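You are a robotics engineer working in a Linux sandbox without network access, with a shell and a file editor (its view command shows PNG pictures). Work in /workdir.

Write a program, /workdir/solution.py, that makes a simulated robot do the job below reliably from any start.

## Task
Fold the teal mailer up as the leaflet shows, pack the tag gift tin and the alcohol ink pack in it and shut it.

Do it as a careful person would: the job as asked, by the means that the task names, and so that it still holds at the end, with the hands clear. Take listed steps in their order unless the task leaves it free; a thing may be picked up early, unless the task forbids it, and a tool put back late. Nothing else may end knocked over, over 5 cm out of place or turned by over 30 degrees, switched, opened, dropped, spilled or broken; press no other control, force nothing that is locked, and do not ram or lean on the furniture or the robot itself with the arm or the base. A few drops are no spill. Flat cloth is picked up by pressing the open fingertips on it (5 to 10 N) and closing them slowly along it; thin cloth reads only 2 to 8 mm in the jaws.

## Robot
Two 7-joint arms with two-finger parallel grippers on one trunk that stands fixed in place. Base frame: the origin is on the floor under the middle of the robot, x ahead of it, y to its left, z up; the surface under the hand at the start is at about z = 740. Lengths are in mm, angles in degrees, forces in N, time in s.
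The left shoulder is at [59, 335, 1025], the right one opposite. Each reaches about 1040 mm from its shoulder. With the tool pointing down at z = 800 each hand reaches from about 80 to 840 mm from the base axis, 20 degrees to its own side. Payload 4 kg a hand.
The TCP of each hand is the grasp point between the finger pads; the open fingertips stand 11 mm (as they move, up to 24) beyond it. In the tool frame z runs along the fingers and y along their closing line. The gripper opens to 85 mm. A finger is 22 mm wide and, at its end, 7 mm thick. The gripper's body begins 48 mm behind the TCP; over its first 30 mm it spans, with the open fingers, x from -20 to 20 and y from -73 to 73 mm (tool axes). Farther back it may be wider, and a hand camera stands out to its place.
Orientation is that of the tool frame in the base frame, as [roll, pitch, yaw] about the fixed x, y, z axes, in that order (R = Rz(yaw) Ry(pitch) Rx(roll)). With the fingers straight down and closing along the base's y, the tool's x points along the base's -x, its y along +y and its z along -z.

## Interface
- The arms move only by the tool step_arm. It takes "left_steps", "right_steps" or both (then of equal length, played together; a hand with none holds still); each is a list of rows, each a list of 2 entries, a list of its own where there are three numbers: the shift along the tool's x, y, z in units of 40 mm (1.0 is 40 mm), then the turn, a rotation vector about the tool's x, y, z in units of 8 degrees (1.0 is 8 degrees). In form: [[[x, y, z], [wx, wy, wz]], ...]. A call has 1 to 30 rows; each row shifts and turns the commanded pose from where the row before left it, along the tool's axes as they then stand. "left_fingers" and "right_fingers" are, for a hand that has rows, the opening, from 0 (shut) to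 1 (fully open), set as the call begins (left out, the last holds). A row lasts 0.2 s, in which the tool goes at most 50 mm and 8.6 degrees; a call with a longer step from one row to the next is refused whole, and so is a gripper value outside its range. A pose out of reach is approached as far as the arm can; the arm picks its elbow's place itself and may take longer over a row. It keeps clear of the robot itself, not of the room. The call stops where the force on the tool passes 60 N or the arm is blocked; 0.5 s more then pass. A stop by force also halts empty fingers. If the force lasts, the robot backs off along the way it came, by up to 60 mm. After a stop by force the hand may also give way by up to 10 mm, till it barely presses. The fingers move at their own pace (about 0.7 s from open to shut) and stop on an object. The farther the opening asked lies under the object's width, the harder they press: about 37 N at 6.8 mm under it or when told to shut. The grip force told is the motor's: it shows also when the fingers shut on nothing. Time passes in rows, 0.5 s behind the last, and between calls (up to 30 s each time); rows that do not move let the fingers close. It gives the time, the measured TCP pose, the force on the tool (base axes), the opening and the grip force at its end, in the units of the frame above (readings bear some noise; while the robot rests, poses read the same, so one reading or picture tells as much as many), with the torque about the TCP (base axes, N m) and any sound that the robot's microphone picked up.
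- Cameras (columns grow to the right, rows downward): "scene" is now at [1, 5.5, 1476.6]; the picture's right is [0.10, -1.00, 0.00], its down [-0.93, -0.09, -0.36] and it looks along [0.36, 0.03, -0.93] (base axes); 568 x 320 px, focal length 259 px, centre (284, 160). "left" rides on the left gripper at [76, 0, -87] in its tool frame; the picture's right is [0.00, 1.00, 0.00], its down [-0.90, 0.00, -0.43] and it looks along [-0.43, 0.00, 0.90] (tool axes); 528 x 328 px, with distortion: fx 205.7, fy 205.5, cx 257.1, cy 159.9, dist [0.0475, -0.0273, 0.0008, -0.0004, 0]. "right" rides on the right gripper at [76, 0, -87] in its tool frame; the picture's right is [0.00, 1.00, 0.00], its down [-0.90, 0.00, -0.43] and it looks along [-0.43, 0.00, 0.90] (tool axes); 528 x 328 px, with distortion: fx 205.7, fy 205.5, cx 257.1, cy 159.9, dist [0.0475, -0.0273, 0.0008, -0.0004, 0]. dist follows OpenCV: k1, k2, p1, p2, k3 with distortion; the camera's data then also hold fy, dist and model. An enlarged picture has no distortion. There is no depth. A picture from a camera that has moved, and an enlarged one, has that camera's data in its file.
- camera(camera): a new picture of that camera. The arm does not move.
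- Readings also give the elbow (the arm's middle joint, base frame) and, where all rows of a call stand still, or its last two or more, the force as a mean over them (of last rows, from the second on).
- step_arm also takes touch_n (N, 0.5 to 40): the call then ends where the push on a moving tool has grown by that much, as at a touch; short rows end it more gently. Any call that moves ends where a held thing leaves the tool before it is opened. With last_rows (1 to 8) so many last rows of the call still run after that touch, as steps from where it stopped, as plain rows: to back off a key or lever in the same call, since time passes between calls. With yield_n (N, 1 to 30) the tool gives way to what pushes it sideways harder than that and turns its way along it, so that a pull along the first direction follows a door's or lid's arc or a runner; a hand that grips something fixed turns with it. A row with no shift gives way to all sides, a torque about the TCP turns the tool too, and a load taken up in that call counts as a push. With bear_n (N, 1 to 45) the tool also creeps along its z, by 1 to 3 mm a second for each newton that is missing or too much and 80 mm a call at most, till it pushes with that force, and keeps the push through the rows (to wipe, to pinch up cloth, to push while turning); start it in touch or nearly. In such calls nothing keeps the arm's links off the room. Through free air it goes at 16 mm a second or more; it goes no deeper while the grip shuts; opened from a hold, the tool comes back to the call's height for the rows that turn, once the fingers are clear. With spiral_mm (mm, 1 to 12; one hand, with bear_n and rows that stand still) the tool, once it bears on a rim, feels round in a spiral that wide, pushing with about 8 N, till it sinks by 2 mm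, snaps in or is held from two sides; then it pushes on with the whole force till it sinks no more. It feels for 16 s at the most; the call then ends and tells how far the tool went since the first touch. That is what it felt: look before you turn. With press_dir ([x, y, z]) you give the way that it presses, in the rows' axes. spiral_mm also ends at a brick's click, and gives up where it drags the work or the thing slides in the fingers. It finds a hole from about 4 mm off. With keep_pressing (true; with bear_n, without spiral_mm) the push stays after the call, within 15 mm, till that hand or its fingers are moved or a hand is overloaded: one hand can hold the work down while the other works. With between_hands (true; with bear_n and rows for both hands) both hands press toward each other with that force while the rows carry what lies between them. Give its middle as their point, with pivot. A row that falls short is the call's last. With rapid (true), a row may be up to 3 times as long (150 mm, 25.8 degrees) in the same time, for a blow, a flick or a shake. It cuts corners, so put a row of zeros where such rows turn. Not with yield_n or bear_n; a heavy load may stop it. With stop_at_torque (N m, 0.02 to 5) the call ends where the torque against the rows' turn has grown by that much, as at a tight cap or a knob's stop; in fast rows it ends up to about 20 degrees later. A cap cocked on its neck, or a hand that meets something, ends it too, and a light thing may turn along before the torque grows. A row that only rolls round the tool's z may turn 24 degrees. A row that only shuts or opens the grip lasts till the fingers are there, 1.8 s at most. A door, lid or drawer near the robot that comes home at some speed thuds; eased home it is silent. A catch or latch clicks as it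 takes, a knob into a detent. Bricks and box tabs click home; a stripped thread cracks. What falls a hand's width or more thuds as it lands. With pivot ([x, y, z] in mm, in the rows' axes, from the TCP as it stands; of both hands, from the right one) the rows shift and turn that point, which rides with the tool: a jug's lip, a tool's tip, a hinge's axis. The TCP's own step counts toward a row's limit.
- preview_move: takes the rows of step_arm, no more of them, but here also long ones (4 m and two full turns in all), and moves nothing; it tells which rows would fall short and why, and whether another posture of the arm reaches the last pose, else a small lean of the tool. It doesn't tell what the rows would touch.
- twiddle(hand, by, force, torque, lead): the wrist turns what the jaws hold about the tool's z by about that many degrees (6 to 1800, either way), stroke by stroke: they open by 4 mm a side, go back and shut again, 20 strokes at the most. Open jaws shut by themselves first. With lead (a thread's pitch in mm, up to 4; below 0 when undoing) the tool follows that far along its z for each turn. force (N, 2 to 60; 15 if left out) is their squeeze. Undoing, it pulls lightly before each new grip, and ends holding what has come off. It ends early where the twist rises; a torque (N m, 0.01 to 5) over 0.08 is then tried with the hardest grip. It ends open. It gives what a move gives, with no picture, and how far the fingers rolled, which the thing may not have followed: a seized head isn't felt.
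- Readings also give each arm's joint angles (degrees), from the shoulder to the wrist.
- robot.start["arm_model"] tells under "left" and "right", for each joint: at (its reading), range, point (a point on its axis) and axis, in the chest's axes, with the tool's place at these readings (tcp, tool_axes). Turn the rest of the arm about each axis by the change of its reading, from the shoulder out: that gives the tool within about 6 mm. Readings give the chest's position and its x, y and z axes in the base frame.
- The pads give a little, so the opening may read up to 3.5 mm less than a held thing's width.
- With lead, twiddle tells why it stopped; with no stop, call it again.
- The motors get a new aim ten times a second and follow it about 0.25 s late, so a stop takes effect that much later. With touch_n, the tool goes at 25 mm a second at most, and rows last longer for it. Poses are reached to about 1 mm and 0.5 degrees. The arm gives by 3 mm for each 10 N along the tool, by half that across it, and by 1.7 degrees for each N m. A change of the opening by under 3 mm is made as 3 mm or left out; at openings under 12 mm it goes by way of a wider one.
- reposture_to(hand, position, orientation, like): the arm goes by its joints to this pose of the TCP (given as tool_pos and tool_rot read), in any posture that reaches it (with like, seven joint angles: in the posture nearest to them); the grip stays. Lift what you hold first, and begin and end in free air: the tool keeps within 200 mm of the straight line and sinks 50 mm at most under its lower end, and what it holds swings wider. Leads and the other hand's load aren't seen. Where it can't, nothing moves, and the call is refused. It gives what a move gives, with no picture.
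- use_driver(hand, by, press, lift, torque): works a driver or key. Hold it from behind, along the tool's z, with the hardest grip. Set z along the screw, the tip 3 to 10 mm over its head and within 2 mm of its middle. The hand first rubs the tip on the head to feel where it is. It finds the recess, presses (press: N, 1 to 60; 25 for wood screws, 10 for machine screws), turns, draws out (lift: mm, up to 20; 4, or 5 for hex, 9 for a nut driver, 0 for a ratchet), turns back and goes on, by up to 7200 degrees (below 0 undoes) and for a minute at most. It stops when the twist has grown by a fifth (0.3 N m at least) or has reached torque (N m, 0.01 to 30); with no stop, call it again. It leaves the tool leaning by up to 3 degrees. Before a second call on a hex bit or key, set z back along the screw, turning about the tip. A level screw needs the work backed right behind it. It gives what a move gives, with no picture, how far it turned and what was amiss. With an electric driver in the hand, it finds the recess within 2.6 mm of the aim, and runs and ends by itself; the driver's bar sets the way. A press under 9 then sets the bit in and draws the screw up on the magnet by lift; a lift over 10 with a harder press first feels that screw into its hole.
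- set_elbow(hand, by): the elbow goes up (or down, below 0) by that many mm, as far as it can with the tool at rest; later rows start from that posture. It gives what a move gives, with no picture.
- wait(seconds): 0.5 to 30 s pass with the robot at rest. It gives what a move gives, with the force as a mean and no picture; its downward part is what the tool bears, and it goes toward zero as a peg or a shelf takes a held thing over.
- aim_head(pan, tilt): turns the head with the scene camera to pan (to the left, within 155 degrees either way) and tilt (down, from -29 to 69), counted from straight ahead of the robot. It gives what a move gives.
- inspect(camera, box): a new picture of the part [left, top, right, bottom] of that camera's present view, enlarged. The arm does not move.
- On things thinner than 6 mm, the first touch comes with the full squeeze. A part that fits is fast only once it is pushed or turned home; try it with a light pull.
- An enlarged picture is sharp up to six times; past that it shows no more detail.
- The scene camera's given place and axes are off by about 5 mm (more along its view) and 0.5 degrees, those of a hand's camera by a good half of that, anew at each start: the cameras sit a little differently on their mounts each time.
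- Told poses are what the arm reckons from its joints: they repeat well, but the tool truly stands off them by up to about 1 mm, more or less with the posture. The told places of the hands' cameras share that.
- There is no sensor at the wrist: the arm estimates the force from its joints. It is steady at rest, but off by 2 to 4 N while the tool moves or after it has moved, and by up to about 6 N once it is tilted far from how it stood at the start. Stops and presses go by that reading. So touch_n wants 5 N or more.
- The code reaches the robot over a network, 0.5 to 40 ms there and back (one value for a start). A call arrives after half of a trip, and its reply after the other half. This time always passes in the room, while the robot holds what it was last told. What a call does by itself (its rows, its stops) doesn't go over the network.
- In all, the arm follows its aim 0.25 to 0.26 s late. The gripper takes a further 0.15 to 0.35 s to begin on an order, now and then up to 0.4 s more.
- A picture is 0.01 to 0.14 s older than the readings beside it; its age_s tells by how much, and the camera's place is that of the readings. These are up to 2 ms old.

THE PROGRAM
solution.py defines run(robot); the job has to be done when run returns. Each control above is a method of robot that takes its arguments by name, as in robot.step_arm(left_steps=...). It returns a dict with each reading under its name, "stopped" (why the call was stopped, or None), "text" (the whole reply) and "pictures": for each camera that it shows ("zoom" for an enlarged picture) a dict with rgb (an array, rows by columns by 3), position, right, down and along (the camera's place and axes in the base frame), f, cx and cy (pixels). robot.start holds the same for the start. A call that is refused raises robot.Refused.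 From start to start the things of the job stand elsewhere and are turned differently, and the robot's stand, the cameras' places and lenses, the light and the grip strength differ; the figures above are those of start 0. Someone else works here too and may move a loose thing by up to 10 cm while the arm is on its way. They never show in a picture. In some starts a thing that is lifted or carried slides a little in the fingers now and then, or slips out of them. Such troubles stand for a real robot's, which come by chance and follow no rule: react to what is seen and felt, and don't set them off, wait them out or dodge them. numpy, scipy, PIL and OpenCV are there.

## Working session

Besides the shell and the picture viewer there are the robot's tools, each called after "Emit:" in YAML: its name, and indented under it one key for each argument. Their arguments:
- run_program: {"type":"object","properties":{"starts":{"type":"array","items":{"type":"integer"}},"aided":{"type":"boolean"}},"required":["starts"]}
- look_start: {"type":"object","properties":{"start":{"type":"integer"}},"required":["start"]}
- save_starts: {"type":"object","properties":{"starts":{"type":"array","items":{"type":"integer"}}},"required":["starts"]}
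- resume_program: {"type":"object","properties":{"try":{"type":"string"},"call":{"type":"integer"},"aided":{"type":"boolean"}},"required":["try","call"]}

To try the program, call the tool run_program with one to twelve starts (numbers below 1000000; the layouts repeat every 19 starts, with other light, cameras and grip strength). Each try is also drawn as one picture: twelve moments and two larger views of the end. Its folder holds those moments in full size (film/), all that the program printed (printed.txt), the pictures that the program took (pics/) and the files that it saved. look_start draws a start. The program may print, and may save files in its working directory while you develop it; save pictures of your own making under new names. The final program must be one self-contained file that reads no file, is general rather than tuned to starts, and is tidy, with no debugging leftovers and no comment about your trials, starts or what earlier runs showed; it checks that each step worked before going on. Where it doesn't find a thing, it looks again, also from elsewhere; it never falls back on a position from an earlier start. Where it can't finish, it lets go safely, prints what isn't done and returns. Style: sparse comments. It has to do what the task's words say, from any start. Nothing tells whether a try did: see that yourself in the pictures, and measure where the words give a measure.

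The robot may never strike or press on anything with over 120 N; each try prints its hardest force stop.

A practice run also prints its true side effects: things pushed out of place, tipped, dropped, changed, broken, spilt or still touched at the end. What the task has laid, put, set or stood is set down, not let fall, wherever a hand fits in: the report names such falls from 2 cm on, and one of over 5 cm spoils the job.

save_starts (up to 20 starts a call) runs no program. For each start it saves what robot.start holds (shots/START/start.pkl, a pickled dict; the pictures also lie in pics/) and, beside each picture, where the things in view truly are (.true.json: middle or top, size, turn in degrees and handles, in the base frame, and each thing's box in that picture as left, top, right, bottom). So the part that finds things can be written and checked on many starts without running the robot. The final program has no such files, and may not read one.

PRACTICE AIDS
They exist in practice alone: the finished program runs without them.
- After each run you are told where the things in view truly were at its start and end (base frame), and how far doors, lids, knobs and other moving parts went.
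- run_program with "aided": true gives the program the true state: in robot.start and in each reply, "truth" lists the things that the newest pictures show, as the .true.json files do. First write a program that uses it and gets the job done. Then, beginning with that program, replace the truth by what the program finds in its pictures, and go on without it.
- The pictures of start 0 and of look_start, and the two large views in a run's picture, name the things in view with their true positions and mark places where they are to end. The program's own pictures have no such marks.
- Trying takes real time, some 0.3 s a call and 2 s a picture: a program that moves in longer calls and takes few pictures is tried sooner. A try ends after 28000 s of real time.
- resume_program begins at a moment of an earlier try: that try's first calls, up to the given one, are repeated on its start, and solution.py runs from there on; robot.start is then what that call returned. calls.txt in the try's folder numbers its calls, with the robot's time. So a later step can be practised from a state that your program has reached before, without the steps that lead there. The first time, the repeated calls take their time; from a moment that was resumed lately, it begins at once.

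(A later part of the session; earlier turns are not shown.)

```bash
cd /workdir; wc -l dev/*.py; cat dev/mk; cat dev/job.py
```

```text
   198 dev/core.py
   133 dev/core_old.py
    91 dev/dbg.py
    56 dev/dbg_old.py
    26 dev/e1.py
    28 dev/e2.py
    23 dev/e3.py
    15 dev/e4.py
    37 dev/e5.py
    40 dev/e6.py
     6 dev/ed.py
    31 dev/exp.py
     9 dev/g2.py
    77 dev/geo.py
     1 dev/head.py
   727 dev/job.py
   432 dev/job_old.py
    29 dev/kin.py
    89 dev/lib.py
     6 dev/r.py
   243 dev/see.py
    10 dev/sh.py
    25 dev/v.py
    25 dev/vis.py
    18 dev/vv.py
  2375 total
#!/usr/bin/env python3
"""mk [last]  |  mk RUN first [last]  |  mk final"""
import sys,glob,pickle,zlib,base64,re
a=sys.argv[1:]; R=lambda n:open('/workdir/dev/%s.py'%n).read()
if a==['final']:
    s=R('head')+R('core')+R('see')+R('job'); s=''.join(l for l in s.splitlines(True) if not l.rstrip().endswith('#D'))
else:
    state,first,last='','finding','shutting'
    if a and a[0][0].isdigit():
        d=sorted(glob.glob('/workdir/runs/%s*'%a[0]))[0]; first=a[1]; last=a[2] if len(a)>2 else last
        st=pickle.load(open([f for f in glob.glob(d+'/s_*.pkl') if first.replace(' ','_') in f.split('/')[-1]][0],'rb')); st['over'].pop('rgb')
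        state=base64.b64encode(zlib.compress(pickle.dumps(st))).decode()
        c=[l.split() for l in open(d+'/calls.txt') if l[0].isdigit()]
        print(d.split('/')[-1],'t',st['t'],'call',[x for x in c if abs(float(x[1])-st['t'])<0.07 and x[3] not in('camera','inspect')][-1:])
    elif a: last=a[0]
    s=R('core')+R('see')+R('dbg')+R('job')+'\nSTATE,FIRST,LAST=%r,%r,%r\n'%(state,first,last)
open('/workdir/solution.py','w').write(s); compile(s,'solution.py','exec')


HUB = vec(0, 67, 0)
LID_CREASE = vec(0, 57.3, 70.25)


def azimuth(hand, cam):
    """cam is given for the right hand; the left hand gets its mirror image."""
    return cam if hand == "right" else -180 - cam


def lowest(cam, lean):
    R = tool_axes(cam, *lean)
    return vec(-11 * np.clip(30 * R[2, 0], -1, 1), -7 * np.clip(30 * R[2, 1], -1, 1), TIP)


def leading(cam, way):
    """The edge of the shut fingertips that leads when the hand moves the given way."""
    x, y, _ = np.round(way @ tool_axes(cam, 0, 0))
    return vec(11 * x, 7 * y, TIP)


def about_hub(place, yaw):
    return Frame(*(place - (spin(Z, yaw) @ HUB)[:2]), yaw)


def between(frames):
    """Small steps through the frames, turning about the blank's middle."""
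    steps = []
    for a, b in zip(frames, frames[1:]):
        ends, turn = np.array([a.world(HUB)[:2], b.world(HUB)[:2]]), b.yaw - a.yaw
        n = 1 + int(max(abs(turn) / 5, np.linalg.norm(ends[1] - ends[0]) / 14))
        steps += [about_hub(vec(1 - s, s) @ ends, a.yaw + s * turn) for s in np.linspace(0, 1, n + 1)[1:]]
    return steps


class Job:
    def __init__(self, robot):
        self.robot, self.arms = robot, Arms(robot)
        self.mounts = {camera: np.zeros(6) for camera in ("scene", *HANDS)}
        self.mailer = Mailer()
        self.ink = Item("alcohol ink pack", (74, 55, 28), pink=(0, 0.3))
        self.tin = Item("tag gift tin", (117, 57, 17), pink=(0.35, 1))
        self.box = self.overview = self.table = self.first_place = self.work_place = self.turning_place = None

    # Looking

    def view(self, camera):
        if camera != "zoom":
            reply = self.robot.camera(camera=camera)
            note(reply)  #D
            return View(reply["pictures"][camera], self.mounts[camera])
        marks, (rows, columns) = self.mailer.marks(self.overview), self.overview.size
        box = np.clip([*marks.min(0) - 14, *marks.max(0) + 14], 0, [columns, rows] * 2)
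        reply = self.robot.inspect(camera="scene", box=[int(k) for k in box])
        note(reply)  #D
        return View(reply["pictures"]["zoom"], self.mounts["scene"])

    def locate(self, cameras=("zoom", *HANDS), scans={}):
        """Updates the mailer's place and creases. scans gives the range of creases that have moved far."""
        mailer, known = self.mailer, dict(self.mailer.values)
        loose = [name for name in mailer.panels if name in scans or not name.endswith(("base", "wall", "top", "inner"))]
        doubt = dict.fromkeys(loose, 3) | dict(x=6, y=6, yaw=3)
        for attempt in range(2):
            views = [self.view(camera) for camera in cameras]
            for name, (low, high) in scans.items():
                mailer.scan(views, name, np.arange(low, high + 1, 3))
            share = mailer.fit(views, doubt)
            compare(self, views, share, known)  #D
            if share > 0.6:
                mailer.values["yaw"] = wrap(mailer.values["yaw"] + 90) - 90
                self.box = mailer.frame
                return
            mailer.values.update(known)
            if not attempt:
                mailer.search(self.view("scene"), known["yaw"] + np.arange(-48, 49, 4), 160)
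        raise Stuck("the mailer is not seen where and how it should be")

    def angle(self, hand, name, low, high):
        self.locate(("zoom", hand), {name: (low, high)})
        return self.mailer.values[name]

    def survey(self):
        """Finds the blank, calibrates the cameras on it and chooses where to work."""
        self.robot.aim_head(pan=0, tilt=60)
        views = []
        for cams in ((-90, -90), (0, -180)):
            self.stand_by(*cams)
            views += [self.view(hand) for hand in HANDS]
        self.overview = scene = self.view("scene")
        self.mailer.values.update(x=450.0, y=0.0)
        self.mailer.search(scene, np.arange(-270, 90, 5), 300)
        doubt = dict(x=20, y=20, yaw=8)
        if self.mailer.fit([scene], doubt) < 0.5:
            raise Stuck("the blank is not in sight")
        views.append(self.view("zoom"))
        share = self.mailer.fit(views, doubt, list(self.mounts.values()), (20, 12, 8, 5, 3, 3))
        compare(self, views, share, {}); log('  mounts', *self.mounts.values())  #D
        if share < 0.7:
            raise Stuck("the cameras do not agree on the blank")
        self.box = self.mailer.frame

        x, y = GRID[:, 0, 0], GRID[0, :, 1]
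        light = scene.plan(scene.brightness)[:, abs(y) < 400]
        edge = x[1:-1][(np.median(light[2:] - light[:-2], 1) > 0.2) & (x[1:-1] < 500)].max(initial=150)
        bare = scene.plan(scene.wood | (cv2.dilate(self.mailer.silhouette(scene), np.ones((5, 5))) > 0)) > 0.5
        _, labels = cv2.connectedComponents((~bare[:, abs(y) < 300]).astype("u1"))
        back = x[np.isin(labels, labels[-1][labels[-1] > 0]).any(1)].min(initial=x[-1])
        sides = y[bare[x > edge + 20][0]]
        self.table = (edge < GRID[..., 0]) & (GRID[..., 0] < back) & (max(sides[0], -640) < y) & (y < min(sides[-1], 640))
        self.turning_place = vec(min(back - 280, max(edge + 190, 450)), 0)
        self.first_place = Frame(min(back - 312, max(edge + 105, 420)), 0, -90)
        self.work_place = Frame(max(edge + 155, min(back - 200, 470)), 0, -90)
        log('  table', edge, back, sides[[0, -1]], 'places', self.turning_place, self.first_place.o, self.work_place.o)  #D

    def find(self, item):
        for reach in (0, 90, -90):
            if reach:
                self.arms.go({h: self.arms.aim[h] + vec(reach, 0, 0, 0, 0, 0) * (1 if reach > 0 else 2) for h in HANDS})
            if any(item.spot(self.view(camera), self.table, self.mailer) for camera in ("scene", *HANDS)):
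                return
        raise Stuck(f"the {item.name} is not in sight")

    # Moving

    def go(self, hand, poses, grip=None, **options):
        return self.arms.go({hand: poses}, None if grip is None else {hand: grip}, **options)

    def both(self, *stages, **options):
        return self.arms.go({hand: [stage[hand] for stage in stages] for hand in HANDS}, **options)

    def shifted(self, hand, by):
        return self.arms.aim[hand] + np.r_[self.box.R @ by, 0, 0, 0]

    def backed(self, hand, by):
        return self.arms.aim[hand] - np.r_[by * tool_axes(*self.arms.aim[hand][3:])[:, 2], 0, 0, 0]

    def force(self, hand):
        return self.arms.force(hand) @ self.box.R

    def lag(self, hand):
        return (self.arms.measured(hand) - self.arms.aim[hand])[:3] @ self.box.R

    def rise(self, hand, z):
        if self.arms.aim[hand][2] < TABLE + TIP + z:
            self.go(hand, self.shifted(hand, Z * (TABLE + TIP + z - self.arms.aim[hand][2])))

    def park(self, **cams):
        """Takes hands up and out to their own sides and turns them there."""
        ways, goals = {}, {}
        for hand, cam in cams.items():
            now = self.arms.aim[hand]
            goal = goals[hand] = vec(440, -SIDE[hand] * 270, TABLE + 270, cam - 90, 0, 0)
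            ways[hand] = [np.r_[now[:2], max(now[2], TABLE + 150), now[3:]], np.r_[goal[:3], now[3:]]]
            if self.arms.last[hand + "_joint angles"][5] > 0:
                ways[hand][1][4:] = 0
        self.arms.go(ways, dict.fromkeys(cams, 0), speed=45)
        for hand in cams:
            if self.arms.tangled(hand):
                joints(self.arms, hand)  #D
                self.arms.reposture(hand, goals[hand])
        self.arms.go(goals)

    def stand_by(self, left=-90, right=-90):
        self.park(left=left, right=right)

    def hold(self, hand, place, cam, lean, force, height=110):
        """Pins the card to the table with the shut fingers."""
        p, point = vec(*place, CARD), lowest(cam, lean)
        up = -tool_axes(0, *lean)[:, 2]
        for _ in range(3):
            before = self.box.world(p)
            self.go(hand, self.box.pose(p + height * up, cam, lean, point), 0)
            self.locate(("zoom", hand))
            if np.linalg.norm(self.box.world(p) - before) < 8:
                break
        self.go(hand, self.box.pose(p + 8 * up, cam, lean, point))
        tare = self.force(hand)
        self.go(hand, self.box.pose(p - 4 * Z, cam, lean, point), speed=5)
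        for _ in range(3):
            miss = self.force(hand) - tare - force
            if np.abs(miss).max() > 2.5:
                self.go(hand, self.shifted(hand, np.clip(miss / (2.6, 2.6, 3.5), -4, 4)), speed=4)
        show(self.arms, self.box, 'hold', [hand])  #D

    def let_go(self, hand, height=110):
        self.go(hand, [self.backed(hand, 14), self.backed(hand, height)])

    def withdraw(self):
        """Sets down or lets go of what the hands have, and takes them clear."""
        for hand in HANDS:
            if self.arms.holding == hand and self.arms.last[hand + "_grip_force"] > 8:
                self.go(hand, self.shifted(hand, (TABLE + TIP - self.arms.aim[hand][2]) * Z), speed=10, touch_n=7)
        self.arms.holding = None
        self.arms.go({}, {h: w + 15 for h in HANDS if (w := self.arms.opening(h)) > 0.8}, rest=4)
        low = [hand for hand in HANDS if self.arms.aim[hand][2] < TABLE + 220]
        self.arms.go({h: self.backed(h, 80) for h in low}, speed=12)
        self.stand_by()

    def attempt(self, step):
        """Tries the step up to four times. Returns what went wrong if it never worked."""
        for _ in range(4):
            try:
                return step()
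            except (Stuck, self.robot.Refused) as error:
                trouble = str(error)
                log('STUCK', trouble)  #D
            for _ in range(3):
                with suppress(Stuck, self.robot.Refused):
                    self.withdraw()
                    break
        return trouble

    def at_edge(self, crease, out, length, angle, cam, lean=(0, 0), over=0):
        """The pose that meets a flap's edge at that angle, the fingertips reaching past it by over."""
        along, inner = out * cos(angle) + Z * sin(angle), Z * cos(angle) - out * sin(angle)
        down = tool_axes(cam, *lean)[:, 2]
        p = crease + length * along - HALF * inner + over * (down if down @ inner < 0 else -along)
        return self.box.pose(p, cam, lean, leading(cam, -out))

    def pry(self, hand, name, enough, crease, out, length, cam, push, top, sag=0):
        """Lifts a flap by the friction of the fingertips against its edge, till it stays up by enough degrees.
        push is how far the arm is to give, in mm."""
        normal = tool_axes(cam, 0, 0)[:, 0]
        normal *= np.sign(normal @ out)

        def at(angle, depth, dz=0):
            shift = self.box.R @ (-depth * spin(np.cross(out, Z), angle) @ normal + dz * Z)
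            return self.at_edge(crease, out, length, angle, cam) + np.r_[shift, 0, 0, 0]

        above = at(0, -14, 10 + length * sin(top))
        self.go(hand, above, 0)
        for attempt in range(8):
            if self.angle(hand, name, 0, top) > enough * (1 - attempt / 14):
                return
            self.go(hand, [at(0, -8, 25), at(0, -5, 5)])
            self.go(hand, at(0, -5, -2), speed=3)
            dz = self.lag(hand)[2] - 2
            self.go(hand, [at(0, -5, dz - 3), at(0, push - 1, dz - 3)], speed=3)
            depth = push - 1 + np.clip(push - self.lag(hand) @ normal, -4, 5)
            log('  pry %s dz %.1f up %.1f lag %.1f depth %.1f' % (name, dz, self.lag(hand)[2] - 3, self.lag(hand) @ normal, depth))  #D
            arc = [at(a, depth + sag * min(a / 25, 1), dz) for a in range(2, top + 1, 2)]
            self.go(hand, [at(0, depth, dz - 3), *arc])
            angles(self.arms, self.box, 'pried', [hand], [hand])  #D
            self.go(hand, [at(top, -14), above], speed=14)
        raise Stuck(f"the {name} panel does not come up")

    # Carrying

    def hand_for(self, item):
        return "left" if item.frame.o[1] > self.box.o[1] else "right"

    def pick(self, hand, item, cam):
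        """Grips the item across its width, the hand turned as near to the azimuth cam as may be."""
        width, height = item.size[1:]

        def at(z):
            return vec(*item.frame.o[:2], TABLE + z + tip_length(width), cam + wrap(item.values["yaw"] - cam, 180), 0, 0)

        for _ in range(4):
            before = at(105)
            self.go(hand, before, 85)
            if not item.spot(self.view(hand), self.table, self.mailer):
                raise Stuck(f"the {item.name} is not where it was")
            compare_item(item)  #D
            if np.linalg.norm(at(105)[:2] - before[:2]) < 15:
                break
        self.go(hand, [at(90), at(height + 8)])
        if not self.go(hand, at(item.grip_height), speed=15, touch_n=12):
            raise Stuck(f"the fingers came down on the {item.name}")
        self.go(hand, [], width - 8, rest=5)
        self.check_grip(hand, item)
        self.arms.holding = hand

    def check_grip(self, hand, item):
        log('  grip', self.arms.opening(hand), self.arms.last[hand + '_grip_force'])  #D
        if abs(self.arms.opening(hand) - item.size[1]) > 4.5:
            raise Stuck(f"the {item.name} is not held")

    def set_down(self, hand, item, at, floor, opening):
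        """Lowers the item along at(height of its underside) till it rests, and opens the fingers."""
        self.go(hand, at(floor + 10), speed=20)
        self.check_grip(hand, item)
        for z in np.arange(floor + 1, floor - 12, -3):
            self.go(hand, at(z), speed=4, rest=2)
< truncated lines 330-478 >
...wait(seconds=10)
        self.go("right", [*map(bend, np.linspace(150, 108, 8)), *map(lift, (100, 90, 78)), lift(78, 190)], speed=25)
        self.go("right", self.box.pose((190, 150, 170), -90))
        self.let_go("left", 130)
        self.stand_by()
        self.mailer.values.update({"back": 87.0, "lid": 0.0, "left back ear": -18.0, "right back ear": -18.0})
        self.locate(scans={"back": (60, 120), "lid": (-15, 45)})
        self.expect("back", 76, 104)

    def expect(self, name, low, high):
        if not low < self.mailer.values[name] < high:
            raise Stuck(f"the {name} panel stands at {self.mailer.values[name]:.0f} degrees")

    def fold_front(self):
        self.hold("left", (0, 15), -108, (-26, -2), (0, 4, 24))
        self.pry("right", "front", 12, vec(24, -56.5, HALF), -Y, 68.5, -90, 7.5, 42)

        def at(a, length=68.5):
            lean = np.interp(a, [14, 90], [0, 22]), np.interp(a, [14, 40, 90], [-12, -20, 0])
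            return self.at_edge(vec(64, -56.5, HALF), -Y, length, a, -90, lean, np.interp(a, [14, 30], [9, 12]))

        self.go("right", [at(25, 85), at(14, 80), at(14)], speed=15)
        self.go("right", [at(a) for a in np.linspace(14, 154, 16)], speed=20)
        angles(self.arms, self.box, 'over', ['right'], ['right'])  #D
        self.robot.wait(seconds=8)
        self.go("right", [at(a) for a in np.linspace(150, 70, 10)], speed=20)
        self.rise("right", 130)
        self.let_go("left", 130)
        self.stand_by()
        self.mailer.values.update({"front": 88.0, "left front ear": -18.0, "right front ear": -18.0})
        self.locate(scans={"front": (1, 120)})
        self.expect("front", 74, 106)

    def fold_ears(self, hand):
        s, other = SIDE[hand], OTHER[hand]
        cam, ears = azimuth(hand, -180), {f"{hand} back ear": (1, 41, 36, 21, 145), f"{hand} front ear": (-1, 0, 38, 38, 148)}
        self.stand_by(0, -180)
        self.hold(other, (-s * 200, -5), azimuth(other, -180), (-s * 12, 0), (0, 0, 15))
        for name, (back, rake, reach, z, top) in ears.items():
            def at(a, off=0):
                turn = spin(X, -back) @ spin(Z, -s * back * a)
                turned, *lean = tool_angles(turn @ tool_axes(cam, s * rake, 0), cam - s * back * a)
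                p = vec(s * 89.8, back * 56.5, HALF) + turn @ vec(s * reach, 0, z)
                return self.box.pose(p, turned, lean, (0, 0, TIP + off))

            start = max(self.mailer.values[name], -15)
            if start > 68:
                continue
            self.go(hand, [at(start, 110), at(start, 50)], 45)
            self.go(hand, at(start), speed=20)
            self.go(hand, [], 0, rest=3)
            self.check_pinch(hand, name)
            self.go(hand, [at(a) for a in np.linspace(start, top, 23)[1:]])
            angles(self.arms, self.box, 'over', [hand], [hand])  #D
            self.robot.wait(seconds=4)
            self.go(hand, [at(a) for a in np.linspace(135, 90, 7)])
            self.go(hand, [], 24, rest=2)
            self.go(hand, at(90, 90))
            self.mailer.values[name] = 85.0
            if back > 0:
                self.go(hand, self.shifted(hand, 125 * Z))
                if not self.arms.reposture(hand, self.box.pose((s * 200, -70, 230), cam)):
                    self.park(**{hand: cam})
        self.let_go(other, 130)
        self.stand_by()
        self.locate(scans=dict.fromkeys(ears, (-21, 90)))
        for name in ears:
            self.expect(name, 68, 112)

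    def check_pinch(self, hand, name):
        log('  pinch', name, self.arms.opening(hand))  #D
        if not 0.8 < self.arms.opening(hand) < 7:
            raise Stuck(f"the {name} is not between the fingers")

    def fold_side(self, hand):
        s, other = SIDE[hand], OTHER[hand]
        self.park(**{hand: azimuth(hand, -360), other: -90})
        self.hold(other, (-s * 20, -4), -90, (-s * 6, 0), (-s * 3, 0, 24), 130)
        if self.mailer.values[hand + " inner"] < 60:
            self.crease_inner(hand)
        if self.mailer.values[hand + " wall"] < 36:
            self.raise_wall(hand)
        begin(self, 'roll ' + hand)  #D
        self.roll(hand)

    def crease_inner(self, hand):
        s, cam, name = SIDE[hand], azimuth(hand, -360), hand + " inner"
        crease = vec(s * 165.7, -14, HALF)
        self.pry(hand, name, 12, crease, s * X, 68.8, cam, 7, 54)

        def at(a, length=68.8):
            lean, over = np.interp(a, [100, 170], [8, 20]), np.interp(a, [14, 30, 100, 170], [9, 12, 14, 26])
            return self.at_edge(crease + Z * np.interp(a, [90, 180], [0, 4]), s * X, length, a, cam, (s * lean, 0), over)

        self.go(hand, [at(25, 85), at(12, 80), at(12)], speed=15)
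        self.go(hand, [at(a) for a in np.linspace(12, 180, 16)[1:]], speed=20)
        angles(self.arms, self.box, 180, [hand], [hand])  #D
        self.robot.wait(seconds=5)
        self.go(hand, [at(a) for a in np.linspace(170, 70, 8)], speed=20)
        self.mailer.values.update({hand + " top": 10.0, name: 92.0})
        self.angle(hand, name, -4, 125)
        self.expect(name, 60, 130)

    def raise_wall(self, hand):
        s, cam, name = SIDE[hand], azimuth(hand, -360), hand + " wall"
        crease = vec(s * 93.3, -14, HALF)
        self.pry(hand, name, 13, crease, s * X, 77, cam, 6, 50)

        def at(a, gap=0):
            ridge = max((spin(-s * Y, a) @ vec(s * r, 0, z) for r, z in ((76, 0), (69.1, -HALF))), key=lambda p: s * p[0])
            lean = s * np.interp(a, [45, 90], [0, 12]), 0
            return self.box.pose(crease + ridge + vec(s * gap, 0, -12), cam, lean, leading(cam, -s * X))

        self.go(hand, [at(35, 20), at(15, 8)], speed=20)
        self.go(hand, [at(a) for a in np.linspace(15, 88, 9)], speed=20)
        self.robot.wait(seconds=3)
        self.go(hand, [at(75), at(60), at(45), at(40, 25)], speed=20)
        self.mailer.values[name] = 46.0
        self.angle(hand, name, 1, 75)
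        self.expect(name, 36, 80)

    def roll(self, hand):
        """One hand carries the side wall upright and presses it down, the other sweeps its inner half home.
        The box may slide before the sweep, which therefore goes on till both tabs click."""
        s, other = SIDE[hand], OTHER[hand]
        start = min(self.mailer.values[hand + " wall"] - 2, 88)

        def ridge(a, off):
            p = vec(s * 93.3, -18, HALF) + spin(-s * Y, a) @ vec(s * (77 + off), 0, -1)
            return self.box.pose(p, azimuth(hand, -360), (s * np.interp(a, [46, 90], [30, 1]), -2))

        def sweep(a, r=54):
            p = vec(s * 88, -5, 74) + spin(-s * Y, a) @ vec(-s * r, 0, HALF)
            return self.box.pose(p, -90, (-s * np.interp(a, [55, 85, 105], [42, 48, 52]), 0), leading(-90, s * X))

        self.go(hand, [ridge(start, 24), ridge(start, 6)], 0)
        self.go(hand, ridge(start, -4), speed=4)
        grip = -4 - np.clip(3 - self.lag(hand) @ vec(s * cos(start), 0, sin(start)), 0, 4)
        log('  landed', self.lag(hand), grip)  #D
        self.go(hand, [ridge(a, grip) for a in np.linspace(start, 89.5, 5)], speed=10)
        self.go(hand, ridge(90, -8), speed=4)
        angles(self.arms, self.box, 'press', [hand], [hand])  #D
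        self.go(other, [self.shifted(other, 24 * Z), self.box.pose((-s * 25, -6, 90), -90, (-s * 15, 0)), sweep(-25, r=70), sweep(-8)])
        self.go(other, [sweep(a) for a in np.linspace(0, 76, 9)], speed=10)
        self.arms.clicks = 0
        for home in range(93, 106, 3):
            self.arms.go({other: sweep(home), hand: ridge(92, -9.5)}, speed=4)
            angles(self.arms, self.box, home, [hand], HANDS)  #D
            self.arms.go({other: sweep(home + 2), hand: ridge(93, -16)}, speed=3, rest=2)
            angles(self.arms, self.box, home + 2, [hand], HANDS)  #D
            if self.arms.clicks >= 2:
                break
            self.go(hand, ridge(93, -8), speed=5)
        self.go(other, [sweep(70), sweep(30)], speed=10)
        self.go(hand, ridge(94, -26), speed=4, rest=2)
        self.go(hand, [self.shifted(hand, Z * z) for z in (25, 90)], speed=15)
        self.go(other, self.box.pose((-s * 40, -20, 150), -90, (-s * 20, 0)))
        self.stand_by()
        self.mailer.values.update({f"{hand} {name}": 90.0 for name in ("wall", "top", "inner", "front ear", "back ear")})
        self.locate(scans={hand + " wall": (30, 90)})
        self.expect(hand + " wall", 83, 97)

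    # Packing and shutting

    def pack(self, item):
        self.find(item)
        hand = self.hand_for(item)
        if item is self.ink:
            cam, lean, v, floor, opening = -90, (0, 0), 2, CARD, 66
        else:
            cam, lean, v, floor, opening = azimuth(hand, -180), (0, -4), -5, CARD + self.ink.size[2], 62
        self.pick(hand, item, cam - 90)

        def at(z, v=v):
            return self.box.pose((0, v, z + item.grip_height), cam, lean, (0, 0, tip_length(item.size[1])))

        self.go(hand, self.shifted(hand, 85 * Z), speed=15)
        self.go(hand, [at(88, -40), at(85)], speed=25)
        self.set_down(hand, item, at, floor, opening)
        self.go(hand, [at(85), at(110, -40)], speed=15)
        self.stand_by(0, -180)
        self.locate()

    def fold_wings(self):
        """Turns both wings in, tips them into the box with the lid, and creases the tuck over the front wall."""
        def wing(hand, a, lid, rake, off=0):
            s, cam = SIDE[hand], azimuth(hand, -180)
            tip, turn = spin(X, lid), spin(Z, -s * a)
            turned, *lean = tool_angles(tip @ turn @ tool_axes(cam, s * rake, 0), cam - s * a)
            return self.box.pose(LID_CREASE + tip @ (s * 82 * X + turn @ vec(s * 43, 0, 70)), turned, lean, (0, 0, TIP + off))

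        def both(*stages, **options):
            self.arms.go({h: [wing(h, *stage) for stage in stages] for h in HANDS}, **options)

        def pinch():
            self.arms.go({}, dict.fromkeys(HANDS, 0), rest=4)
            for hand in HANDS:
                self.check_pinch(hand, hand + " wing")

        def behind(lid, gap=0):
            p = vec(np.interp(lid, [35, 60], [-50, -25]), HALF + gap, np.interp(lid, [35, 65, 88], [150, 165, 181]))
            return self.box.pose(LID_CREASE + spin(X, lid) @ p, -90, (-5, 0), (11, 0, TIP))

        def over_rim(a):
            p = vec(-25, -57.85, 70.25) + spin(X, 90 + a) @ vec(0, CARD, 43 - a / 9)
            return self.box.pose(p, -90, (-5, 0), (-11, 0, TIP))

        self.arms.go({h: self.box.pose((SIDE[h] * 230, 40, 200), azimuth(h, -180)) for h in HANDS}, dict.fromkeys(HANDS, 30))
        both((0, 0, 5, 50))
        both((0, 0, 5), speed=15)
        pinch()
        both(*((a, 0, 5) for a in np.linspace(0, 95, 9)[1:]))
        self.arms.go({}, dict.fromkeys(HANDS, 13), rest=3)
        both((95, 0, -7))
        pinch()
        both(*((95 - a / 15, a, -7) for a in np.linspace(0, 34, 7)[1:]))
        angles(self.arms, self.box, 34, ['scene'], HANDS); joints(self.arms, 'left'); joints(self.arms, 'right')  #D
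        self.go("left", [], 16, rest=3)
        self.go("left", wing("left", 93, 34, -7, 70))
        self.go("left", [self.box.pose((-170, -20, 260), 45), self.box.pose((-170, 0, 260), -90)], 0)
        self.go("left", [self.box.pose((-50, 20, 250), -90), behind(28, 10), behind(34)])
        self.go("right", [], 16, rest=3)
        self.go("right", wing("right", 93, 34, -7, 70))
        self.go("right", self.box.pose((180, -10, 200), -360), 0)
        self.go("right", [self.box.pose((u, -5, z), -360, (5, 0)) for u, z in ((105, 150), (98.7, 80))])
        self.go("right", self.box.pose((98, -5, 62.6), -360, (5, 0)), speed=5)
        self.go("left", [behind(a) for a in np.linspace(35, 89, 9)[1:]], speed=15)
        angles(self.arms, self.box, 89, ['scene'], HANDS)  #D
        self.go("left", [over_rim(a) for a in np.linspace(0, 52, 8)], speed=3)
        angles(self.arms, self.box, 52, ['scene'], HANDS)  #D
        self.robot.wait(seconds=3)
        self.go("left", [over_rim(40), self.box.pose((-25, -126, 62), -90, (-5, 0)), self.box.pose((0, -150, 80), -90)], speed=15)
        self.let_go("right", 50)
        self.mailer.values.update({"left wing": 88.0, "right wing": 88.0, "lid": 75.0, "tuck": 25.0})

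    def shut(self):
        """One hand backs the box and then presses the lid, the other guides the tuck's edge in through the notch."""
        def backing(v, z):
            return self.box.pose((5, v, z), -360, (14, 15), leading(-360, -Y))

        def guide(v, z):
            return self.box.pose((0, v, z), -90, (-12, 0), (-11, 0, TIP))

        def on_lid(a, gap=0):
            return self.box.pose(LID_CREASE + spin(X, a) @ vec(10, HALF + gap, 50), -360, (14, 20), (0, 0, TIP + 4))

        self.locate(scans={"lid": (50, 89), "tuck": (0, 75)})
        self.go("right", [self.box.pose((90, 90, 130), -360, (0, 15)), backing(75, 110), backing(66, 58)])
        self.go("right", backing(58, 58), speed=5)
        self.go("left", guide(-122, 54), speed=15)
        self.go("left", [guide(-100, 54), guide(-66, 74), guide(-49, 74)], speed=8)
        angles(self.arms, self.box, 'in', ['scene'], HANDS)  #D
        self.go("left", guide(-49, 55), speed=4)
        self.go("right", [backing(70, 100), on_lid(30, 15), on_lid(40)], speed=15)
        self.go("right", [on_lid(a) for a in (50, 58, 66, 74)], speed=6)
        angles(self.arms, self.box, 74, ['scene'], HANDS)  #D
        self.go("left", [guide(-54, 76), guide(-90, 110), self.box.pose((-150, -90, 160), -90)], speed=15)
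        self.go("right", [on_lid(a) for a in (84, 92, 97)], speed=6)
        angles(self.arms, self.box, 97, ['scene'], HANDS)  #D
        self.robot.wait(seconds=4)
        self.go("right", on_lid(50, 40), speed=10)
        self.stand_by()
        self.mailer.values.update(lid=90.0, tuck=90.0)
        self.locate(scans={"tuck": (0, 90), "lid": (60, 90)})
        self.expect("lid", 82, 98)
        self.expect("tuck", 75, 105)


def run(robot):
    job = Job(robot)
    steps = [
        ("finding the blank", job.survey),
        ("clearing the table", job.clear_table),
        ("turning the blank", job.turn),
        ("the back wall", job.fold_back),
        ("moving the blank", job.advance),
        ("the front wall", job.fold_front),
        ("the right ears", lambda: job.fold_ears("right")),
        ("the left ears", lambda: job.fold_ears("left")),
        ("the right side", lambda: job.fold_side("right")),
        ("the left side", lambda: job.fold_side("left")),
        ("packing the alcohol ink pack", lambda: job.pack(job.ink)),
        ("packing the tag gift tin", lambda: job.pack(job.tin)),
        ("the wings", job.fold_wings),
        ("shutting the lid", job.shut),
    ]
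    steps = pick_steps(job, steps)  #D
    for k, (name, step) in enumerate(steps):
        begin(job, name)  #D
        trouble = job.attempt(step)
        if trouble:
            print(f"Not done: {', '.join(name for name, _ in steps[k:])} ({trouble}).")
            return
    begin(job, 'end')  #D
```

```bash
cd /workdir; cat dev/head.py dev/core.py
```

```text
"""Folds the teal mailer, packs the alcohol ink pack and the tag gift tin in it and shuts it."""
from contextlib import suppress

import cv2
import numpy as np
from scipy.spatial.transform import Rotation

TABLE = 740.0
TIP = 24.2
ELBOW_ROOM = 460
HANDS = ("left", "right")
SIDE = {"left": -1, "right": 1}
OTHER = {"left": "right", "right": "left"}
X, Y, Z = np.eye(3)


class Stuck(Exception):
    """A step did not go as it should."""


def vec(*a):
    return np.array(a, float)


def sin(a):
    return np.sin(np.radians(a))


def cos(a):
    return np.cos(np.radians(a))


def spin(axis, a):
    return Rotation.from_rotvec(np.asarray(axis, float) * np.radians(a)).as_matrix()


def wrap(a, period=360):
    return (a + period / 2) % period - period / 2


def tool_axes(cam, lx, ly):
    """Fingers down, hand camera toward the azimuth cam, the hand's top leaning by (lx, ly) degrees."""
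    return spin((-ly, lx, 0), 1) @ spin(Z, cam) @ np.diag([1.0, -1.0, -1.0])


def tool_angles(R, near):
    up = -R[:, 2]
    lean = up[:2] / max(np.hypot(*up[:2]), 1e-9) * np.degrees(np.arccos(min(up[2], 1)))
    x = tool_axes(0, *lean).T @ R[:, 0]
    return np.r_[near + wrap(-np.degrees(np.arctan2(x[1], x[0])) - near), lean]


def tip_length(opening):
    return TIP - 13.2 * (opening / 85) ** 2.5


class Frame:
    """A place on the table. A hand's pose is [x, y, z, cam, lx, ly] in the base frame."""

    def __init__(self, x, y, yaw):
        self.yaw, self.o, self.R = yaw, vec(x, y, TABLE), spin(Z, yaw)

    def world(self, p):
        return np.asarray(p, float) @ self.R.T + self.o

    def local(self, p):
        return (np.asarray(p, float) - self.o) @ self.R

    def pose(self, p, cam, lean=(0, 0), point=(0, 0, TIP)):
        tcp = np.asarray(p, float) - tool_axes(cam, *lean) @ point
        return np.r_[self.world(tcp), cam + self.yaw, self.R[:2, :2] @ lean]


class Chain:
    """An arm's joints. The robot follows rows with the least joint motion, which can swing an elbow far out."""

    def __init__(self, start, hand):
        model = start["arm_model"][hand]
        self.at, self.axes = np.array(model["at"]), np.array(model["axis"])
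        self.points = np.array([*model["point"], model["tcp"]]) + start["chest position"]

    def links(self, angles):
        axes, points = self.axes.copy(), self.points.copy()
        turns = Rotation.from_rotvec(self.axes * np.radians(angles - self.at)[:, None]).as_matrix()
        for k in range(6, -1, -1):
            axes[k:] = axes[k:] @ turns[k].T
            points[k:] = (points[k:] - points[k]) @ turns[k].T + points[k]
        return axes, points

    def elbows(self, angles, path):
        """How far to the side the elbow stands after each step of the path."""
        axes, points = self.links(angles)
        for a, b in zip(path, path[1:]):
            step = np.r_[b[:3] - a[:3], Rotation.from_matrix(tool_axes(*b[3:]) @ tool_axes(*a[3:]).T).as_rotvec()]
            for _ in range(2):
                J = np.vstack([np.cross(axes, points[7] - points[:7]).T, axes.T])
                angles = angles + np.degrees(np.linalg.pinv(J) @ step / 2)
                axes, points = self.links(angles)
            yield abs(points[3, 1])


class Arms:
    def __init__(self, robot):
        self.robot, self.last = robot, robot.start
        self.chains = {hand: Chain(robot.start, hand) for hand in HANDS}
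        self.aim, self.holding, self.clicks = {}, None, 0
        for hand in HANDS:
            self.aim[hand] = vec(0, 0, 0, -180 + SIDE[hand] * (self.last[hand + "_joint angles"][6] - 160), 0, 0)
            self.aim[hand] = self.measured(hand)

    def measured(self, hand):
        R = Rotation.from_euler("xyz", self.last[hand + "_tool_rot"], degrees=True).as_matrix()
        return np.r_[self.last[hand + "_tool_pos"], tool_angles(R, self.aim[hand][3])]

    def force(self, hand):
        return np.array(self.last[hand + "_ft_force"])

    def opening(self, hand):
        return self.last[hand + "_gripper_width"]

    def rows(self, hand, path):
        rows = []
        for a, b in zip([self.aim[hand], *path], path):
            Ra, Rb = tool_axes(*a[3:]), tool_axes(*b[3:])
            turn = np.degrees(Rotation.from_matrix(Ra.T @ Rb).as_rotvec())
            rows.append([(Ra.T @ (b[:3] - a[:3]) / 40).tolist(), (turn / 8).tolist()])
        return rows

    def roomy_rows(self, hand, path):
        """How many rows may be played before the elbow stands out too far. Draws the elbow in where that helps."""
        for raised in (False, True):
            now = abs(self.last[hand + "_elbow"][1])
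            sides = np.array([*self.chains[hand].elbows(self.last[hand + "_joint angles"], [self.aim[hand], *path[:30]])])
            count = np.argmax(np.r_[sides, np.inf] > max(ELBOW_ROOM, now + 3))
            if count == len(sides):
                return 30
            if raised or count > 3 or now < ELBOW_ROOM - 50:
                return max(count, 3)
            t0 = self.last['clock']; joints(self, hand)  #D
            self.last = self.robot.set_elbow(hand=hand, by=200)
            trace(self.last); log('  set_elbow t=%.1f %.1f s' % (t0, self.last['clock'] - t0), (self.measured(hand) - self.aim[hand])); joints(self, hand)  #D

    def tangled(self, hand):
        elbow = self.last[hand + "_elbow"]
        return self.last[hand + "_joint angles"][5] < 12 or not 250 < abs(elbow[1]) < 480 or elbow[2] < 1330

    def reposture(self, hand, pose):
        """Goes to the pose with the elbow up. False if the robot finds no way."""
        roll = float(np.clip(160 + (pose[3] + 180) * SIDE[hand], -170, 170))
        turn = Rotation.from_matrix(tool_axes(*pose[3:])).as_euler("xyz", degrees=True)
        t0 = self.last['clock']  #D
        try:
            self.last = self.robot.reposture_to(hand=hand, position=pose[:3].tolist(), orientation=turn.tolist(),
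                                                like=[0, 15, -15, 105, 5, 66, roll])
        except self.robot.Refused:
            log('  REFUSED reposture', hand, repr(sys.exc_info()[1])[:300]); joints(self, hand)  #D
            return False
        trace(self.last); log('  reposture %.1f s' % (self.last['clock'] - t0)); joints(self, hand)  #D
        self.aim[hand] = pose
        if self.last["stopped"]:
            self.aim[hand] = self.measured(hand)
            raise Stuck(f"the {hand} arm was stopped")
        return True

    def go(self, ways, grip=None, speed=35, rest=0, **options):
        """Moves the hands through their poses together, at speed mm a row. False if a touch ended the move."""
        grip = grip or {}
        ways = {h: np.vstack([self.aim[h], np.reshape(ways.get(h, []), (-1, 6))]) for h in HANDS if h in ways or h in grip}
        n = max(map(len, ways.values()), default=0)
        ways = {h: np.vstack([w, *[w[-1]] * (n - len(w))]) for h, w in ways.items()}
        paths = {h: [] for h in ways}
        for i in range(n - 1):
            steps = [w[i + 1] - w[i] for w in ways.values()]
            k = max(max(np.linalg.norm(d[:3]) / speed, np.linalg.norm(d[3:]) / 7.5) for d in steps)
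            for h, w in ways.items():
                paths[h] += list(np.linspace(w[i], w[i + 1], int(np.ceil(max(k, 0.5))) + 1)[1:])
        paths = {h: p + [ways[h][-1]] * rest for h, p in paths.items()}
        while any(paths.values()):
            count = min(self.roomy_rows(h, p) for h, p in paths.items())
            part = {h: p[:count] for h, p in paths.items()}
            call = {h + "_steps": self.rows(h, p) for h, p in part.items()}
            call.update({h + "_fingers": float(np.clip(w / 85, 0, 1)) for h, w in grip.items()})
            watch(self, part, grip)  #D
            self.last = self.robot.step_arm(**call, **options)
            trace(self.last)  #D
            self.clicks += self.last["text"].count("click")
            stop, short = self.last["stopped"] or "", "out of reach" in self.last["text"]
            if not stop and not short:
                self.aim.update({h: p[-1] for h, p in part.items()})
                paths = {h: p[count:] for h, p in paths.items()}
                continue
            self.aim.update({h: self.measured(h) for h in part})
            if "touch_n" in options and not short and "limit" not in stop and "held thing" not in stop:
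                return False
            if "held thing" not in stop or self.holding:
                raise Stuck(stop or "a hand could not reach its place")
            done = np.argmin(sum(np.linalg.norm(np.array(p) - self.aim[h], axis=1) for h, p in part.items()))
            paths = {h: p[done:] for h, p in paths.items()}
        return True
```

```bash
cd /workdir; sed -n 258,420p dev/job.py
```

```text
            return vec(*item.frame.o[:2], TABLE + z + tip_length(width), cam + wrap(item.values["yaw"] - cam, 180), 0, 0)

        for _ in range(4):
            before = at(105)
            self.go(hand, before, 85)
            if not item.spot(self.view(hand), self.table, self.mailer):
                raise Stuck(f"the {item.name} is not where it was")
            compare_item(item)  #D
            if np.linalg.norm(at(105)[:2] - before[:2]) < 15:
                break
        self.go(hand, [at(90), at(height + 8)])
        if not self.go(hand, at(item.grip_height), speed=15, touch_n=12):
            raise Stuck(f"the fingers came down on the {item.name}")
        self.go(hand, [], width - 8, rest=5)
        self.check_grip(hand, item)
        self.arms.holding = hand

    def check_grip(self, hand, item):
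        log('  grip', self.arms.opening(hand), self.arms.last[hand + '_grip_force'])  #D
        if abs(self.arms.opening(hand) - item.size[1]) > 4.5:
            raise Stuck(f"the {item.name} is not held")

    def set_down(self, hand, item, at, floor, opening):
        """Lowers the item along at(height of its underside) till it rests, and opens the fingers."""
        self.go(hand, at(floor + 10), speed=20)
        self.check_grip(hand, item)
        for z in np.arange(floor + 1, floor - 12, -3):
            self.go(hand, at(z), speed=4, rest=2)
            show(self.arms, self.box, 'down %.0f' % z, [hand])  #D
            if self.lag(hand)[2] > 1.7:
                break
        self.arms.holding = None
        self.go(hand, [], opening, rest=3)

    def clear_table(self):
        """Sets the items aside where they lie in the way of the blank or the hands."""
        self.stand_by(0, -180)
        self.locate()
        frames = [self.box, *between([*self.route(self.first_place), self.work_place])]
        rims = [*self.mailer.rims]
        swept = [f.world(rim) for f in frames for rim in rims]
        swept.append(self.work_place.world(np.c_[rectangle(-285, 285, -75, 50), np.zeros(4)]))
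        free = cv2.distanceTransform(1 - paint(GRID.shape[:2], map(cells, swept)), cv2.DIST_L2, 5) * CELL
        inland = cv2.distanceTransform(self.table.astype("u1"), cv2.DIST_L2, 5) * CELL
        for item in (self.ink, self.tin):
            self.find(item)
            corners = np.vstack(item.outlines(self.overview))
            log('  room for', item.name, View.sample(free, cells(corners)).min())  #D
            if View.sample(free, cells(corners)).min() > 14:
                continue
            hand, half = self.hand_for(item), item.size[1] / 2
            spots = GRID[(cv2.erode(free, np.ones((item.size[0] // CELL, 1))) > half + 25) & (inland > 65) & (GRID[..., 0] < 600)]
            if not len(spots):
                raise Stuck(f"there is no room for the {item.name}")
            spot = spots[np.argmin(np.linalg.norm(spots - item.frame.o, axis=1))]
            cam = azimuth(hand, -180) - 90
            self.pick(hand, item, cam)
            cam += wrap(-cam, 180) if self.arms.aim[hand][3] < cam else 180 + wrap(-cam, 180)

            def at(z):
                return vec(*spot[:2], TABLE + z + item.grip_height + tip_length(item.size[1]), cam, 0, 0)

            log('  spot', spot, cam, self.arms.aim[hand][3])  #D
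            self.go(hand, [self.shifted(hand, 10 * Z), at(10)], speed=20)
            self.set_down(hand, item, at, 0, 75)
            self.stand_by(0, -180)

    # Sliding the blank

    def route(self, goal):
        """The stops on the blank's way to the goal. Large turns are made where there is room for them."""
        yaw = goal.yaw + wrap(self.box.yaw - goal.yaw)
        stops = [about_hub(self.turning_place, a) for a in (yaw, goal.yaw) if abs(yaw - goal.yaw) > 8]
        return [Frame(*self.box.o[:2], yaw), *stops, goal]

    def drag(self, by):
        """Presses two fingertips on the blank's base and draws it along. They slip by about a quarter."""
        def at(shift, z):
            poses = {}
            for hand, s in SIDE.items():
                pair = Frame(*(self.box.o[:2] + shift), -90)
                lean = (s * 8, -np.clip((pair.o[0] - 600) / 5, 0, 24))
                poses[hand] = pair.pose((s * 92, 0, CARD + z), -90, lean, lowest(-90, lean))
            return poses

        self.stand_by()
        self.both(at(0, 90), at(0, 8))
        self.both(at(0, -3), speed=5)
        self.both(at(1.3 * by, -3), speed=15)
        self.both(at(1.3 * by, 8), at(1.3 * by, 100))
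        self.mailer.values.update(zip("xy", self.box.o[:2] + by))

    def shove(self, route, seat, start, cam, flip=0):
        """Cages the blank between two fingertips and takes it along the route. Only upright fingertips
        that bear on the table stay off the card."""
        def at(frame, place, z):
            frame = Frame(*frame.o[:2], frame.yaw + flip)
            return {h: frame.pose((s * place[0], place[1] * cos(flip), z + floor[h]), azimuth(h, cam)) for h, s in SIDE.items()}

        floor = dict.fromkeys(HANDS, 0)
        self.both(at(route[0], start, 90))
        joints(self.arms, 'left'); joints(self.arms, 'right')  #D
        self.locate(HANDS)
        if not self.is_at(route[0], 8):
            return
        route[0] = Frame(*self.box.o[:2], route[0].yaw + wrap(self.box.yaw - route[0].yaw))
        self.both(at(route[0], start, 6))
        self.both(at(route[0], start, -2), speed=4)
        floor = {h: self.lag(h)[2] - 2 for h in HANDS}
        show(self.arms, self.box, 'touch')  #D
        self.both(at(route[0], start, -3), at(route[0], seat, -3), speed=8)
        self.both(*(at(frame, seat, -3) for frame in between(route)), speed=20)
        show(self.arms, self.box, 'shoved'); joints(self.arms, 'left'); joints(self.arms, 'right')  #D
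        self.both(at(route[-1], start, 8), at(route[-1], start, 100))
        self.mailer.values.update(x=route[-1].o[0], y=route[-1].o[1], yaw=route[-1].yaw)

    def is_at(self, goal, within=15):
        return np.linalg.norm(self.box.world(HUB) - goal.world(HUB)) < within and abs(wrap(self.box.yaw - goal.yaw)) < 3

    def turn(self):
        """Lays the blank square before the robot, the lid away from it."""
        for _ in range(7):
            self.stand_by(0, -180)
            self.locate()
            if self.is_at(self.first_place):
                return
            route = self.route(self.first_place)
            askew = route[0].yaw - self.first_place.yaw
            flip = -180 * np.sign(askew) * (abs(askew) > 93)
            if flip:
                route[2:] = [about_hub(self.turning_place, self.first_place.yaw + 86 * np.sign(askew))]
            if max(np.linalg.norm(self.box.world((s * 150 * cos(flip), 139, 0))[:2] - (59, -335 * s)) for s in (1, -1)) > 735:
                way = route[1].o[:2] - self.box.o[:2]
                self.drag(way * min(1, 90 / np.linalg.norm(way)))
            else:
                self.shove(route, (120.5, 129.5), (150, 139), -180, flip)
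        raise Stuck("the blank does not come into place")

    def advance(self):
        """Pushes the blank away from the table's edge, now that the lid stands out of the leaflet's way."""
        for _ in range(3):
            self.stand_by()
            self.locate()
            if self.box.o[0] > self.work_place.o[0] - 15:
                return
            self.shove([self.box, self.work_place], (149.5, -69), (163, -83), -90)
        raise Stuck("the blank does not come into place")

    # Folding

    def fold_back(self):
        self.stand_by()
        self.hold("left", (27, 20), -90, (-15, 0), (-1, -2, 20))
        self.go("right", self.box.pose((150, 200, 100), -109))
        self.pry("right", "back", 5, vec(97, 56.5, HALF), Y, 164.7, -109, 4.5, 40, 1)

        def lift(a, length=160):
            lean = np.interp(a, [10, 40, 75, 115], [0, 28, 28, 5]), np.interp(a, [60, 120], [0, 8])
            return self.at_edge(vec(101, 56.5, HALF), Y, length, a, -90, lean, np.interp(a, [6, 12, 80, 110], [14, 15, 15, 30]))

        def bend(a):
            u, length, lean = (np.interp(a, (108, 122, 132), k) for k in ((101, 55, 40), (130, 100, 62), (8, 24, 14)))
            return self.at_edge(vec(u, 56.5, HALF), Y, length, a, -90, (9, lean))
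```

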